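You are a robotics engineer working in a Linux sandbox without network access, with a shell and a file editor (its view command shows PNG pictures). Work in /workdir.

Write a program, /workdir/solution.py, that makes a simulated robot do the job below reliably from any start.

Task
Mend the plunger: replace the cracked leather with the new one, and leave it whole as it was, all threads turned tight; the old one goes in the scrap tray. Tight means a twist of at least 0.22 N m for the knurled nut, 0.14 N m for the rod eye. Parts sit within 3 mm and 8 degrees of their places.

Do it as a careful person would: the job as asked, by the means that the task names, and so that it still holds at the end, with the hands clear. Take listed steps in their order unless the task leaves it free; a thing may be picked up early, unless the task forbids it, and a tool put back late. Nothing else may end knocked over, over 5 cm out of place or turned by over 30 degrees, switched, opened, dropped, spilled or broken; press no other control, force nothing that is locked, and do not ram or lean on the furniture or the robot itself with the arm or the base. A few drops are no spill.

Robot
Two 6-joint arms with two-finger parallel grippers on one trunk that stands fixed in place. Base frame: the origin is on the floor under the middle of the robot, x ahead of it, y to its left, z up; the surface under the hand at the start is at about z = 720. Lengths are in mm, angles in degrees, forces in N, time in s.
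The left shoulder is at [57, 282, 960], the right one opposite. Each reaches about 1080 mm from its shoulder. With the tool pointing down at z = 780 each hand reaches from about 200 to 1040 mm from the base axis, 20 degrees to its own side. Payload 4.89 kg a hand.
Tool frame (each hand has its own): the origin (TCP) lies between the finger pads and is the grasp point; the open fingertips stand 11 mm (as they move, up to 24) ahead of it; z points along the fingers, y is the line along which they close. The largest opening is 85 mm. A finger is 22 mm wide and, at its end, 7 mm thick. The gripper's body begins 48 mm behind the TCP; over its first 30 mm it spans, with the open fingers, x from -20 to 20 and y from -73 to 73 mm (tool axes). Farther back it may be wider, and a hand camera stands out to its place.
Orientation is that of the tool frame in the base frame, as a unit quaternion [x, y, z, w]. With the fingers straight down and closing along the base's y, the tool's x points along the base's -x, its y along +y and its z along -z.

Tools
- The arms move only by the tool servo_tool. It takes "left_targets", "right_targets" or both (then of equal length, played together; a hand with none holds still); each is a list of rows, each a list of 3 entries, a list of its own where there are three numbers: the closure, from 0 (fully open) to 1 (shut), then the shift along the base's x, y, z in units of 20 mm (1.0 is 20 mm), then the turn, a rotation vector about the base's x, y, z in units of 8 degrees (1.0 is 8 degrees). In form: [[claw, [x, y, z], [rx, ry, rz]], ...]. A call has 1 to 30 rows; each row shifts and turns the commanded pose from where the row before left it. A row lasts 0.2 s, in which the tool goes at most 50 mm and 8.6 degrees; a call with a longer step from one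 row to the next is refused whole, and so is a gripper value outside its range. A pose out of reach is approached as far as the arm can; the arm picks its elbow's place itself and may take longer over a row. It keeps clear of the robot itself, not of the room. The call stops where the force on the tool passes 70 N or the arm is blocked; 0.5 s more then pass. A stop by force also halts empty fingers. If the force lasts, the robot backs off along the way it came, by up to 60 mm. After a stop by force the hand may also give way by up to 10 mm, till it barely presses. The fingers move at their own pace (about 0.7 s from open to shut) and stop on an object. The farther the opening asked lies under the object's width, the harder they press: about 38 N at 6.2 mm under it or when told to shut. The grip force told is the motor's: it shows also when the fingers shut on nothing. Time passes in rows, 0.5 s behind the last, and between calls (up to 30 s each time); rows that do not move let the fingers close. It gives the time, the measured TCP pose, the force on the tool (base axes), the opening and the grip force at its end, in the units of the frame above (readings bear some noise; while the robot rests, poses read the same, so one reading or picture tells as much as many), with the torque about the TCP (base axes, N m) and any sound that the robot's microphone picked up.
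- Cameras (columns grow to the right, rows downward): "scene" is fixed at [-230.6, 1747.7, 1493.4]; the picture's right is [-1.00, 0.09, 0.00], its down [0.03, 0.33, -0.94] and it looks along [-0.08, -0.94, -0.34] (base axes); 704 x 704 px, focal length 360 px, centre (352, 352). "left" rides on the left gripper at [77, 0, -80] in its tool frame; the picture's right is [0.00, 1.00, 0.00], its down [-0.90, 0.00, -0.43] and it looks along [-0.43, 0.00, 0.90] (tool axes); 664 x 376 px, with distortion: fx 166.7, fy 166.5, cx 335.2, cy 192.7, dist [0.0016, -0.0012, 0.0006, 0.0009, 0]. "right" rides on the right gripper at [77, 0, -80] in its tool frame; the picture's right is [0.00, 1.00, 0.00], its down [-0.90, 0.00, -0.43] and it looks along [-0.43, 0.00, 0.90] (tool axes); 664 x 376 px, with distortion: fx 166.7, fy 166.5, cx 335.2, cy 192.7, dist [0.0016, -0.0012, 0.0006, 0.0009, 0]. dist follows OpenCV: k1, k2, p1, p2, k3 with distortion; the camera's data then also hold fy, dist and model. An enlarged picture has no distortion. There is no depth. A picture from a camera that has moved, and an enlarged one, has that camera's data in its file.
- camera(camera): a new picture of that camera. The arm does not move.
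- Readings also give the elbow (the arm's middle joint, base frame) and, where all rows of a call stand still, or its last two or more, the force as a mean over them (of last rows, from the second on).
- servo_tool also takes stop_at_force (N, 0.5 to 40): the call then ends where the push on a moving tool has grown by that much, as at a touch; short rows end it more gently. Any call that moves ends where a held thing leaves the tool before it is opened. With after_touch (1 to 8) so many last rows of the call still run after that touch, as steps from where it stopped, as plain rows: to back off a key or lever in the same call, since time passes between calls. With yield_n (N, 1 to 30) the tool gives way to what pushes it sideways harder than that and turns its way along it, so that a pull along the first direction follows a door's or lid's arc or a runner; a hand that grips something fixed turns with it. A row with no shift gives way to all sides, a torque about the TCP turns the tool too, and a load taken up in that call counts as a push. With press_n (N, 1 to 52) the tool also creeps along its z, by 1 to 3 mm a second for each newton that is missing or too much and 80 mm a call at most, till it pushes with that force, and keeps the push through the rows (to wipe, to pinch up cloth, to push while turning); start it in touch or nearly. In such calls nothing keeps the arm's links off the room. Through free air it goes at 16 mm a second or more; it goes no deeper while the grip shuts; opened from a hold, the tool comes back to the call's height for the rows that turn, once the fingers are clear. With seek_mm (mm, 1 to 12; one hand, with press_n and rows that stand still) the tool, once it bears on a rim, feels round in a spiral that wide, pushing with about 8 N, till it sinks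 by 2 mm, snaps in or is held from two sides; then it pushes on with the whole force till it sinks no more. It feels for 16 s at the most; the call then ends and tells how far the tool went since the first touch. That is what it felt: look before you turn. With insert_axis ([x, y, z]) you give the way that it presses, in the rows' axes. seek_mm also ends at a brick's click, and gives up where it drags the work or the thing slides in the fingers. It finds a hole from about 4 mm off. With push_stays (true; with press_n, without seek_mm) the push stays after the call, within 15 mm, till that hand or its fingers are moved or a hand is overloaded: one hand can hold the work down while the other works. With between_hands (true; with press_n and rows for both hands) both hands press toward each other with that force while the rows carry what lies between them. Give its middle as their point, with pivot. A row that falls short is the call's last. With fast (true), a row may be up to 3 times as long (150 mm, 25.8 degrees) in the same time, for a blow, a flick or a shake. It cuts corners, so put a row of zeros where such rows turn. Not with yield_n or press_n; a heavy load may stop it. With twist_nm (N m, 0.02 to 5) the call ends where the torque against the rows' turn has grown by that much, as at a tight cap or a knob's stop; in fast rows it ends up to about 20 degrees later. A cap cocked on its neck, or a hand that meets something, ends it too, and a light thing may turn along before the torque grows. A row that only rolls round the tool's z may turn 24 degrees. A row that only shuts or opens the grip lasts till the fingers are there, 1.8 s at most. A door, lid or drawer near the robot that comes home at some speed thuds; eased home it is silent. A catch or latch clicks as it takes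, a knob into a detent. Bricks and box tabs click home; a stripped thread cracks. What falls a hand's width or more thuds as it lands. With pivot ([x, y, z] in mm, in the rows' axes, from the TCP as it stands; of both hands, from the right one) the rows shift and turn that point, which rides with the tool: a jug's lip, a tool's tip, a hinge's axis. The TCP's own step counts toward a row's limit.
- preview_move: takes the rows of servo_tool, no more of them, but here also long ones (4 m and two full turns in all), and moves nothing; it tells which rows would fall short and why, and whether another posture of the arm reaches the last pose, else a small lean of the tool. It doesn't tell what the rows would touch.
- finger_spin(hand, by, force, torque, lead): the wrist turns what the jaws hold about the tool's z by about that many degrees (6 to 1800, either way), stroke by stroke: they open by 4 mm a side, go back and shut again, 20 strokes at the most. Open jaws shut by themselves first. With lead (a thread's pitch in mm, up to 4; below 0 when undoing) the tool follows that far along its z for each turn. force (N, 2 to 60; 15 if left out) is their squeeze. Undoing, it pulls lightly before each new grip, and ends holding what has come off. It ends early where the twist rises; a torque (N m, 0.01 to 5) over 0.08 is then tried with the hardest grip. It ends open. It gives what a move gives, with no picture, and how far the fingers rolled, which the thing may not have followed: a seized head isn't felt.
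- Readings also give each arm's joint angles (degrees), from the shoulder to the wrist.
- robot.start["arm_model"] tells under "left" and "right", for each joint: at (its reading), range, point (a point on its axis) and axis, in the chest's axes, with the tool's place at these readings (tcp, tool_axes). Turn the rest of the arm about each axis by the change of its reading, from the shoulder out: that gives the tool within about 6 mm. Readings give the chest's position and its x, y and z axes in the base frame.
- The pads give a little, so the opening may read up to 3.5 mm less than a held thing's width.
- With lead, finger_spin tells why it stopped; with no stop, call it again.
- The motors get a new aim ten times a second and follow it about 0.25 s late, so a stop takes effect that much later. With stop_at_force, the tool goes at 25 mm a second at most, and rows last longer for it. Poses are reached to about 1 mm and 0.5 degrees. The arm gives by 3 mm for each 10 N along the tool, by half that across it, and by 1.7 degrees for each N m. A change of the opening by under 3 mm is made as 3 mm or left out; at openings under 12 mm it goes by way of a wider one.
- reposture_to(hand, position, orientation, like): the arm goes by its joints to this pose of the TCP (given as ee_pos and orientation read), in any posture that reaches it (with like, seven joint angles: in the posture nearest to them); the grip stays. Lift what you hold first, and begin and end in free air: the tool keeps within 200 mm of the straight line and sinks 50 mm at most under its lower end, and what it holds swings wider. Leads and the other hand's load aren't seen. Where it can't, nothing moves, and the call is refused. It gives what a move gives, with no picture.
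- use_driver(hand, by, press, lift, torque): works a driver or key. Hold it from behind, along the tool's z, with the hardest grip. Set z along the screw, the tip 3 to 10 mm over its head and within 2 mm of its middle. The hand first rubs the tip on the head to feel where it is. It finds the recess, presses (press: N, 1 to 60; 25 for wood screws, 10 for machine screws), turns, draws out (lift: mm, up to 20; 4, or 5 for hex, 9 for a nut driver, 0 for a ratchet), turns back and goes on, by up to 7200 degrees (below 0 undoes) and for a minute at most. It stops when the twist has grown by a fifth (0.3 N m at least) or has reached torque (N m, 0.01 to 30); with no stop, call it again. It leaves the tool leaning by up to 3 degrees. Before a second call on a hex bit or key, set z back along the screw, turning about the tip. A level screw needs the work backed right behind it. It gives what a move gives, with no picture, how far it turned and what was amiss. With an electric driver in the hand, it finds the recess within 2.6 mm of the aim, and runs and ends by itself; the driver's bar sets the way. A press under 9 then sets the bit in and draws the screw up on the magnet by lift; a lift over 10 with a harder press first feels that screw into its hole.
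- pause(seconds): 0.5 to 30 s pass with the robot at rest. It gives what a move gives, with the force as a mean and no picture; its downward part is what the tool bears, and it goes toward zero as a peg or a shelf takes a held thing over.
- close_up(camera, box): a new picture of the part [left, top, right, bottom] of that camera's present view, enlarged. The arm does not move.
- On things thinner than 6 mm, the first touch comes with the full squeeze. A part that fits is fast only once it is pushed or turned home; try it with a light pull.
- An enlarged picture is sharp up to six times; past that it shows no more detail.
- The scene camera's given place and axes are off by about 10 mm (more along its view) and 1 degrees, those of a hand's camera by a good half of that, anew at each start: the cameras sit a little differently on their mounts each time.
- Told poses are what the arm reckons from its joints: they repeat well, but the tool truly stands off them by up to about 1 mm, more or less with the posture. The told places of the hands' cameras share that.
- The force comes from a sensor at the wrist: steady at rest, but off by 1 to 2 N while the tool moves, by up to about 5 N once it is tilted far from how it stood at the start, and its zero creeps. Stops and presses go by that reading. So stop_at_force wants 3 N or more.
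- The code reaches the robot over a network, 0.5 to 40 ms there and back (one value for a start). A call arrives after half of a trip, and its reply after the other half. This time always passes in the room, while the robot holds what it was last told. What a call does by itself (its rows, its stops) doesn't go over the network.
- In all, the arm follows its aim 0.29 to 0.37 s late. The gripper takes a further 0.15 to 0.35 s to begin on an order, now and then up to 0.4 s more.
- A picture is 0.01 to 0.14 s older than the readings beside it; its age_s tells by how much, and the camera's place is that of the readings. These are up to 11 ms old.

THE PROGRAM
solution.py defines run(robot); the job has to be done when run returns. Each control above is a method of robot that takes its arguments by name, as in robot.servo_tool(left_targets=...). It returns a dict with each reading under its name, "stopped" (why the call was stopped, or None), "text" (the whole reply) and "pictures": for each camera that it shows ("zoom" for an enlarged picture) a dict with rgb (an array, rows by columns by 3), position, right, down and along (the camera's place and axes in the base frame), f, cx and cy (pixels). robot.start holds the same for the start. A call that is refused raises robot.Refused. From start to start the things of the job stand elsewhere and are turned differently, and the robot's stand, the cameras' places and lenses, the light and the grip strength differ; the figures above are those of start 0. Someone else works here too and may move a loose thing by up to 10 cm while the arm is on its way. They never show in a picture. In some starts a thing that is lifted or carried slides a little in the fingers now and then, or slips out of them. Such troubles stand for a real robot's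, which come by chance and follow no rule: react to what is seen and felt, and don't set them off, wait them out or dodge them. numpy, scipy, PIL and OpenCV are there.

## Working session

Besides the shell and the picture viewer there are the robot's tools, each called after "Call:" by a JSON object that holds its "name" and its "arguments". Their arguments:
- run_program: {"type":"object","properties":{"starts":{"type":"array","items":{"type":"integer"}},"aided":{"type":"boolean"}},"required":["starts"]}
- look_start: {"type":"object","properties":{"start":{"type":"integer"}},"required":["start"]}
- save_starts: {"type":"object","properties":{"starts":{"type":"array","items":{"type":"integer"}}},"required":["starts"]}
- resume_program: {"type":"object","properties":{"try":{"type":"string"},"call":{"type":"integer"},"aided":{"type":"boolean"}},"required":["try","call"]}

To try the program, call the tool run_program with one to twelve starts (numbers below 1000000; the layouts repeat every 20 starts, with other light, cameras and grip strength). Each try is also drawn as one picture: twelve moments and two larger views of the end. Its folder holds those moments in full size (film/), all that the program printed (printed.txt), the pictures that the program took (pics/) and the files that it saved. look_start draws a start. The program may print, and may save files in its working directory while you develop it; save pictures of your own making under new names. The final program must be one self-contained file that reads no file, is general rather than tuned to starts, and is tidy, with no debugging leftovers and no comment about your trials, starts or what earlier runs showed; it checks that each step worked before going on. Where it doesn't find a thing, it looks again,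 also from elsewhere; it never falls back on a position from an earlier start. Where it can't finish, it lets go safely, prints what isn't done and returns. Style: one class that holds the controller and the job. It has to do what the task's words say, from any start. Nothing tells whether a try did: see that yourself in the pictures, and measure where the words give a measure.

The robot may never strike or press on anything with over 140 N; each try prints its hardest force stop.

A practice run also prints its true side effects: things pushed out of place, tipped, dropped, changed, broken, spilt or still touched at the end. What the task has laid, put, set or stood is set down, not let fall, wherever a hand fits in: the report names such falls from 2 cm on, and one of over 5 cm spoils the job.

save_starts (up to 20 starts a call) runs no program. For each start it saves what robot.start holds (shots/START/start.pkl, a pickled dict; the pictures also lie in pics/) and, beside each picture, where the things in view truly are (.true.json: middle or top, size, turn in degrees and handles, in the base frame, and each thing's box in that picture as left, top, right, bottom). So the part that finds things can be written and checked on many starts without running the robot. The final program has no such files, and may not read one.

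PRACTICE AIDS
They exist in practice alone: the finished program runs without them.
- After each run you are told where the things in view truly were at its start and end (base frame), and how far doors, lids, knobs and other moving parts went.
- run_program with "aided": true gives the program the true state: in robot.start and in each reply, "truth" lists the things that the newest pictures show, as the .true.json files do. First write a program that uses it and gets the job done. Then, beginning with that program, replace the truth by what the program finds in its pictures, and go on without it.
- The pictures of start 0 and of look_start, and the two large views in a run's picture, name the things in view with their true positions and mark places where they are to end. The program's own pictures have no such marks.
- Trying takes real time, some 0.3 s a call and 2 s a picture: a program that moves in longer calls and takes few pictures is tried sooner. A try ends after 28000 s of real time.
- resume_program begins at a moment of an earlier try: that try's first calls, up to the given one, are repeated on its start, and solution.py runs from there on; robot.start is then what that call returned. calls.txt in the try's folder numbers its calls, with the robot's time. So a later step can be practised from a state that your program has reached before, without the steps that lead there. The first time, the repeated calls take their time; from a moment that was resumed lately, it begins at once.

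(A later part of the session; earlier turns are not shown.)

```bash
cd /workdir; sed -n 430,900p dev/p3_job.py
```

```text
        raise RuntimeError(f"the {name} is nowhere to be seen")

    def calibrate(self):
        """Find the plunger's place and the camera's seat on the hand together, from several sides."""
        group, views = self.plunger(), []
        for view in ((68, 330, 0), (60, 240, 110), (85, 260, -110), (42, 250, 0)):
            if self.look_at(group[0].place + 95 * UP, *view):
                self.overview()
                views.append(self.masked(self.close_up(group, 20)))
        share = fit(views, group, UPRIGHT, 20, mount_play=MOUNT_PLAY)
        crosswise = [body(thing.name, thing.place, turn(UP, 90) @ thing.axes) for thing in group]
        if fit(views, crosswise, SLIDING, 3) > share:
            move_rigidly(group, np.zeros(3), turn(UP, 90))
        for reach in (10, 3):
            share = fit(views, group, UPRIGHT, reach, mount_play=MOUNT_PLAY)
        if len(views) < 3 or share < FAIR_FIT:
            self.arm.mount[:] = 0
            raise InterruptedError("the plunger could not be measured")
        if abs(group[0].place[2] - self.bench) < 4:
            move_rigidly(group, UP * (self.bench - group[0].place[2]), np.eye(3))
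            fit(views, group, SLIDING, 3, mount_play=MOUNT_PLAY)
        self.bench = group[0].place[2]
        self.arm.rod = body(STAND, group[0].place, group[0].axes)

    def check_stand(self):
        """Make sure that the stand is still where it was measured."""
        found = self.see_again(STAND) or self.search(STAND)
        if found and found.score > GOOD_FIT and apart(found.place, self.things[STAND].place) > 3.5:
            self.adopt(found)
            for arm in self.arms:
                arm.rod = None

    def check_tray(self):
        """See where the tray is now."""
        found = self.see_again(TRAY) or self.search(TRAY)
        if not found:
            raise InterruptedError("the tray is not where it was seen")
        self.adopt(found)

    # ------------------------------------------------------------ choosing grips

    @staticmethod
    def grasp(thing, bearing, tilt):
        """The pose that grips a thing at this bearing and tilt, and the width between the fingers."""
        part, foot, axis = thing.kind, thing.place, thing.axes[:, 2]
        axes = frames(np.array([0, 0, 0, bearing, tilt]))
        if axis @ axes[:, 2] > 0:
            foot, axis = foot + axis * part.height, -axis
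        across, _, along = axis @ axes
        if along > -0.3 or part.period and axis @ thing.axes[:, 2] < 0:
            tips = middle(thing) + 8 * axes[:, 2]
        else:
            aside = 7 * np.clip(2 * across, -1, 1)
            tips = foot + axis * (part.grip + (11 - abs(aside)) * abs(across)) + aside * axes[:, 0]
        tips[2] = max(tips[2], lowest(thing) + 2 + 11 * abs(axes[2, 0]))
        x, y, z = ((surface(thing) - tips) @ axes).T
        between = y[(np.abs(x) < 12) & (z < 1)]
        width = np.ptp(between) if len(between) else 0
        return np.r_[tips - fingertip(width) * axes[:, 2], bearing, tilt], width

    def descent(self, arm, poses, top, width, name):
        """The worst crowding for a hand that comes down from a height to each of these poses."""
        shares = np.linspace(0, 1, 11) ** 1.5
        path = np.tile(poses, (len(shares), 1))
        path[:, 2] += np.outer(shares, top - poses[:, 2]).ravel()
        return self.crowding(arm, path, width, width + JAW_PLAY, name).reshape(len(shares), -1).max(0)

    def clear_height(self, place):
        """The height that fingertips or a carried part must keep at a place to be clear of all parts."""
        near_rod = apart(place, self.things[STAND].place) < 50
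        return self.bench + (KINDS[STAND].height + 10 if near_rod else KINDS[EYE].height)

    def destination(self, name, goal):
        """Where the foot of a part first comes to rest."""
        if goal == ROD:
            return self.things[STAND].place + UP * (KINDS[name].seat + THREAD_TURNS * KINDS[name].pitch)
        return self.things[TRAY].place + 4 * UP if goal == TRAY else self.free_spot(name)

    @staticmethod
    def releases(hold, tilt, spot, bearings):
        """Poses that rest a held part squarely on a spot, at about this tilt."""
        axis = frames(np.array([0, 0, 0, 0, tilt])) @ hold.axes[:, 2]
        if abs(axis[1]) < 0.3:
            tilt -= off_multiple(np.degrees(np.arctan2(axis[0], axis[2])), 90)
        axes = frames(np.array([0, 0, 0, 0, tilt]))
        level = body(hold.name, axes @ hold.place, axes @ hold.axes)
        foot = np.r_[middle(level)[:2], lowest(level)]
        return np.array([[*(spot - turn(UP, bearing) @ foot), bearing, tilt] for bearing in bearings])

    def best_release(self, arm, hold, tilt, goal, spot, bearing):
        """The best pose in which to set a held part down, and its cost. One left lying needs room to be stood up."""
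        bearings, screwed = np.arange(-240, 241, 15), goal == ROD and hold.kind.pitch
        if screwed and hold.kind.period:
            ring = heading(frames(np.array([0, 0, 0, 0, tilt])) @ hold.axes[:, 0])
            bearings = self.ring_heading - ring + np.arange(-540, 541, hold.kind.period)
        poses = self.releases(hold, tilt, spot, bearings)
        top = poses[:, 2] + self.clear_height(spot) + 15 - spot[2]
        costs = np.max([self.descent(arm, poses + [0, 0, 3, -turned, 0], top, hold.width, hold.name)
                        for turned in ((0, 90) if screwed else (0,))], axis=0)
        costs += 0.0006 * np.abs(bearings - bearing)
        axes = frames(poses) @ hold.axes[:, 2]
        if abs(axes[0, 2]) < 0.5:
            next_grips = np.array([[*(spot + 30 * UP), heading(axis), 58] for axis in axes])
            costs += np.minimum(self.crowding(arm, next_grips, hold.width, hold.width + JAW_PLAY, hold.name), 1)
        return costs.min(), poses[costs.argmin()]

    @staticmethod
    def grips(thing, screwed):
        """Yield ways to move a part: the moves still to come, bearings, and the tilts to take and to leave it at."""
        part, axis, lean = thing.kind, thing.axes[:, 2], slant(thing.axes)
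        if abs(off_multiple(lean, 180)) < 12:
            bearings = heading(thing.axes[:, 0]) + 90 + np.arange(-540, 541, part.period or 15)
            for tilt in TILTS[:1 if screwed else 7]:
                overturned = part.sided and lean > 90
                yield overturned * (1 + (tilt == 0)), bearings, tilt, tilt - overturned * 90 * np.sign(tilt)
            return
        for tilt, side, last_lean in product(TILTS, (1, -1), (0, 90, 180)):
            to_come = last_lean // 90 if part.sided else last_lean == 90
            yield to_come, heading(side * axis) + np.array([-360, 0, 360]), tilt, tilt + side * (last_lean - lean)
        for tilt, skew in product(TILTS[:5], (30, 60, 90, 120, 150)):
            yield 1.3 + 0.3 * (skew != 90), heading(axis) + skew + np.arange(-540, 541, 180), tilt, tilt

    def plan(self, name, goal):
        """The best arm and grip with which to take a part to its goal, or None."""
        thing, spot, best = self.things[name], self.destination(name, goal), SimpleNamespace(cost=BLOCKED)
        unscrewing = bool(thing.kind.pitch and self.around_rod(thing))
        grips = sorted(self.grips(thing, unscrewing or thing.kind.pitch and goal == ROD), key=lambda grip: grip[0])
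        for (to_come, bearings, tilt, end), arm in product(grips, self.arms):
            cost = 3 * to_come + 0.004 * max(abs(tilt), abs(end)) + 0.6 * (arm is not self.arm)
            if cost > best.cost or not min(TILTS) <= end <= max(TILTS) or to_come and goal == ROD:
                continue
            bearings = bearings[np.abs(bearings) < 250]
            poses, widths = map(np.array, zip(*(self.grasp(thing, bearing, tilt) for bearing in bearings)))
            costs = cost + self.descent(arm, poses, self.hover_height(thing) + 20, widths.max(), name)
            costs += 0.0006 * np.abs(bearings - self.pose()[3] * (arm is self.arm)) + 0.001 * bearings * unscrewing
            k = costs.argmin()
            if costs[k] < best.cost and 8 < widths[k] < 70:
                hold = self.in_tool(thing, poses[k, :3], frames(poses[k]), widths[k])
                cost = costs[k] + self.best_release(arm, hold, end, goal, spot, bearings[k])[0]
                if cost < best.cost:
                    best = SimpleNamespace(cost=cost, arm=arm, bearing=bearings[k], tilt=tilt, end=end)
        return best if best.cost < BLOCKED else None

    # ------------------------------------------------------------ threads

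    def comes_free(self):
        """Pull lightly at the held part; tell whether it follows."""
        self.send([[0, 0, 4, 0, 0, 0]] + [np.zeros(6)] * 3)
        free = self.load()[2] > -3.5
        if not free:
            self.send([[0, 0, -4, 0, 0, 0]])
        return free

    def regrip(self, way, turns, slack):
        """Let go of a part that is this many turns up its thread, roll back and grip it again.

        The jaws may meet the eye's ring up to slack degrees askew and turn it on; that is given.
        """
        thing, width = self.things[self.hold.name], self.hold.width
        part, back, gained = thing.kind, self.room(-way), 0.0
        if part.period:
            whole = (back + slack) // part.period * part.period
            back, gained = min(back, whole), max(whole - back, 0)
        goal = self.pose()[3] - way * back
        thing.place = self.things[STAND].place + UP * (part.seat + part.pitch * np.clip(turns, 0, THREAD_TURNS))
        thing.axes = turn(UP, goal + 90 if part.period else 0)
        self.open_to(max(width + JAW_PLAY, 42))
        self.roll(goal - self.pose()[3])
        self.glide(self.grasp(thing, goal, 0)[0] + [0, 0, 1.5 * (way < 0), 0, 0])
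        self.grip(thing, width)
        return gained

    def unscrew(self):
        """Turn the held part up its thread till it comes free."""
        thing = self.things[self.hold.name]
        turns = (thing.place[2] - self.bench - thing.kind.seat) / thing.kind.pitch
        self.tight.discard(thing.name)
        for _ in range(2 * THREAD_TURNS):
            if turns > THREAD_TURNS - 0.5 and self.comes_free():
                return
            if self.room(1) < 20:
                turns += self.regrip(1, turns, 25) / 360
            stroke = self.room(1)
            if self.roll(stroke, thing.kind.pitch, twist_nm=1.2):
                raise InterruptedError(f"the {thing.name} will not turn")
            turns += stroke / 360
        raise InterruptedError(f"the {thing.name} does not come off its thread")

    def start_thread(self):
        """Press the held part on its thread and turn till a pull shows that it has caught; give the turn."""
        for _ in range(3):
            thing, stroke = self.things[self.hold.name], min(90, self.room(-1))
            for depth in (2.5, 1, 1, 1):
                self.send([[0, 0, -depth, 0, 0, 0]])
                if self.load()[2] > 3:
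                    break
            pivot = (thing.place - self.read("ee_pos")).tolist()
            cocked = self.roll(-stroke, thing.kind.pitch, pace=8, pivot=pivot, twist_nm=0.25)
            self.send([[0, 0, 2.5, 0, 0, 0]])
            if not cocked and not self.comes_free():
                return stroke
            if cocked or self.room(-1) < 30:
                break
            self.sink(4, 6)
        raise InterruptedError(f"the {self.hold.name} does not catch on its thread")

    def screw_down(self):
        """Run the held part down its thread and turn it tight."""
        name, part = self.hold.name, self.hold.kind
        left = 360 * THREAD_TURNS - self.start_thread()
        left -= self.regrip(-1, left / 360, 25)
        while left > -540:
            if self.room(-1) < 20:
                left -= self.regrip(-1, left / 360, 25 if left > 90 else 0)
            before = self.pose()[3]
            if left > 60:
                snug = self.roll(-min(self.room(-1), left - 45), part.pitch, twist_nm=0.2)
            else:
                snug = self.roll(-min(self.room(-1), 75), part.pitch, pace=3, twist_nm=0.1)
            tight = snug and self.tighten()
            left -= before - self.pose()[3]
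            if tight and left > 270:
                raise InterruptedError(f"the {name} jams before it is home")
            if tight:
                return self.tight.add(name)
        raise InterruptedError(f"the {name} does not get tight")

    def tighten(self):
        """Turn on in small steps, reading the twist at rest; tell whether the thread is well past tight.

        It ends at the thread's stop, or 30 degrees after it got tight, as the fingers may slide at the stop.
        """
        needed, twists, past_tight = self.hold.kind.twist, [0.0, 0.0], 0
        while self.room(-1) > 2 and len(twists) < 50:
            self.roll(-3 if twists[-1] < needed and not past_tight else -1.5, still=2)
            twists.append(self.load()[5])
            steady = np.median(twists[-3:])
            past_tight += past_tight > 0 or steady > 1.3 * needed
            if past_tight > 20 or twists[-1] > 2.4 * needed and steady > needed:
                print(f"The {self.hold.name} has taken a twist of {max(twists):.2f} N m.")
                return True
            if not past_tight and len(twists) > 6 and max(twists[-4:]) < 0.4 * needed:
                break
        return False

    # ------------------------------------------------------------ taking and putting

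    def hover_height(self, thing):
        """The height of the TCP from which the hand comes down on a thing."""
        return max(surface(thing)[:, 2].max(), self.clear_height(thing.place) - 10) + 45

    def take(self, name, plan):
        """Grip a part, free it from its thread and lift it clear."""
        self.use(plan.arm)
        thing = self.things[name]
        pose, width = self.grasp(thing, plan.bearing, plan.tilt)
        level = self.hover_height(thing)
        self.arm.claw = float(1 - (width + JAW_PLAY) / 85)
        self.travel(np.r_[pose[:2], level, pose[3:]])
        was = middle(thing)
        if self.around_rod(thing):
            self.check_stand()
        else:
            thing = self.best_guess(self.resting(name, was, [thing.axes]), 10, [thing.view])
        if thing is None or apart(middle(thing), was) > 15:
            raise InterruptedError(f"the {name} is not where it was seen")
        self.adopt(thing)
        pose, width = self.grasp(thing, plan.bearing, plan.tilt)
        self.glide(np.r_[pose[:2], level - 8, pose[3:]], exact=True)
        if self.sink(self.pose()[2] - pose[2]):
            raise InterruptedError(f"the fingers met something beside the {name}")
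        self.grip(thing, width)
        if self.around_rod(thing) and thing.kind.pitch:
            self.unscrew()
        self.lift()

    def lift(self):
        """Raise the held part off the rod, or off what it rests on."""
        thing = self.things[self.hold.name]
        self.rise(self.clear_height(thing.place) - lowest(thing) if self.around_rod(thing) else 12)

    def put(self, goal, tilt):
        """Carry the held part to its goal, lower it till it rests, screw it down if need be and let go."""
        name = self.hold.name
        spot = self.destination(name, goal)
        crowded, pose = self.best_release(self.arm, self.hold, tilt, goal, spot, self.pose()[3])
        if crowded >= BLOCKED:
            raise InterruptedError(f"there is no room to set the {name} down")
        above = np.array([0, 0, self.clear_height(spot) + 15 - spot[2], 0, 0])
        self.travel(pose + above)
        if goal == ROD:
            self.check_stand()
        elif goal == TRAY:
            self.check_tray()
        spot = spot if goal == BENCH else self.destination(name, goal)
        pose = self.releases(self.hold, tilt, spot, [pose[3]])[0]
        if apart(pose, self.pose()) > 15:
            self.travel(pose + above)
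        self.glide(pose + above - [0, 0, 4, 0, 0], exact=True)
        self.lower(spot, goal == ROD)
        if goal == ROD and KINDS[name].pitch:
            self.screw_down()
        self.release()

    def lower(self, spot, on_rod):
        """Lower the held part till it rests at a spot's height."""
        thing = self.things[self.hold.name]
        tip = self.bench + KINDS[STAND].height - 3 if on_rod else np.inf
        for _ in range(8):
            if not self.sink(lowest(thing) - spot[2], 12, tight_at=lowest(thing) - tip):
                continue
            if lowest(thing) < spot[2] + 12:
                return
            if not on_rod:
                self.taken = np.vstack([self.taken, spot])
                break
            if not self.ease_past(4 if lowest(thing) > tip - 3 else 3):
                self.arm.rod = None
                break
        raise InterruptedError(f"the {thing.name} does not go down to its place")

    def ease_past(self, widest):
        """Where the held part catches on the rod, bear on it and stir in growing circles; tell whether it got by."""
        caught = self.pose()
        self.send([[0, 0, -3, 0, 0, 0], np.zeros(6)])
        for radius in range(1, widest + 1):
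            circle = [radius * turn(UP, bearing)[:, 0] for bearing in range(0, 361, 30)]
            shifts = np.diff([np.zeros(3), *circle, np.zeros(3)], axis=0)
            if self.send(np.c_[shifts, 0 * shifts], stop_at_force=12):
                self.send([[*(caught - self.pose())[:2], 0, 0, 0, 0]])
                return True
            if self.pose()[2] < caught[2] - 1.5:
                return True
        return False

    def release(self):
        """Open the fingers and draw the hand up clear."""
        thing = self.things[self.hold.name]
        self.open_to(self.hold.width + JAW_PLAY)
        self.rise(self.hover_height(thing) - self.pose()[2])

    def let_go(self):
        """After trouble: set down what is still held, and bring the open hand up clear."""
        if not self.hold:
            self.open_to(max(self.read("opening"), 42))
            return self.rise(self.clear_height(self.pose()) + 45 - self.pose()[2])
        thing = self.things[self.hold.name]
        if thing.kind.pitch and self.around_rod(thing) and not self.comes_free():
            return self.release()
        try:
            self.lift()
            self.put(BENCH, self.pose()[4])
        finally:
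            if self.hold:
                self.sink(lowest(thing) - self.bench, 10)
                self.release()

    def is_at(self, thing, goal):
        """Whether a part is at its goal; on the rod that means seated, tight, and the eye facing as it did."""
        if goal == ROD:
            seated = self.around_rod(thing) and thing.place[2] < self.bench + thing.kind.seat + 1
            askew = thing.name == EYE and abs(off_multiple(heading(thing.axes[:, 0]) - self.ring_heading, 180)) > 6
            return seated and not askew and (thing.name in self.tight or not thing.kind.pitch)
        if goal == TRAY:
            return self.lies_on(TRAY, middle(thing)) and lowest(thing) < self.bench + 10
        return slant(thing.axes) < 12 and apart(thing.place, self.things[STAND].place) > 100

    def persist(self, step, *arguments):
        """Repeat a step till it tells that its aim is reached."""
        for arm in self.arms:
            arm.troubles = []
        for _ in range(10):
            try:
                if step(*arguments):
                    return
            except (InterruptedError, self.robot.Refused) as trouble:
                print(f"Trying again: {trouble}.")
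                self.arm.troubles.append(self.pose())
                try:
                    self.let_go()
                except (InterruptedError, self.robot.Refused) as trouble:
                    print(f"Then {trouble}.")
        raise RuntimeError("it has been tried too often")

    def bring(self, name, goal):
        """Look where a part is; tell whether that is its goal, and if not, move it there or toward it."""
        self.use(self.arm)
        if goal == TRAY:
            self.find(TRAY)
        self.find(name)
        thing = self.things[name]
        if self.is_at(thing, goal):
            return True
        if name == EYE and self.ring_heading is None:
            self.ring_heading = heading(thing.axes[:, 0])
        for _ in chain([None], self.viewpoints(name)):
            self.overview()
            for aim in (goal, BENCH) if slant(thing.axes) < 12 or goal == TRAY else (BENCH,):
                plan = self.plan(name, aim)
                if plan:
                    self.take(name, plan)
                    self.put(aim, plan.end)
                    return False
        raise RuntimeError(f"no hand can get at the {name}")

    # ------------------------------------------------------------ the whole

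    def survey(self):
        """Rest one arm, and find the plunger, the tray and the new leather."""
        self.arm = self.arms[1]
        self.travel(REST[self.arm.side])
        self.find(STAND)
        stand = self.things[STAND]
        for name in (OLD, *ABOVE_LEATHER):
            self.things[name] = body(name, stand.place + UP * KINDS[name].seat, stand.axes)
        self.calibrate()
        self.look_at(stand.place, 68, 440, 0)
        self.find(TRAY)
        self.find(NEW)
        return True

    def mend(self):
        steps = [(name, BENCH) for name in reversed(ABOVE_LEATHER)] + [(OLD, TRAY)]
        steps += [(name, ROD) for name in (NEW, *ABOVE_LEATHER)] + [(OLD, TRAY)]
        try:
            self.persist(self.survey)
            while steps:
                self.persist(self.bring, *steps[0])
                steps.pop(0)
            print("The plunger is mended, and the old leather lies in the scrap tray.")
        except RuntimeError as reason:
            print(f"Giving up: {reason}. Not done:", "; ".join(f"{name} to the {goal}" for name, goal in steps))
        try:
            self.travel(REST[self.arm.side])
        except (InterruptedError, self.robot.Refused) as trouble:
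            print(f"The hand stays where it is: {trouble}.")


def run(robot):
    PlungerJob(robot).mend()
```

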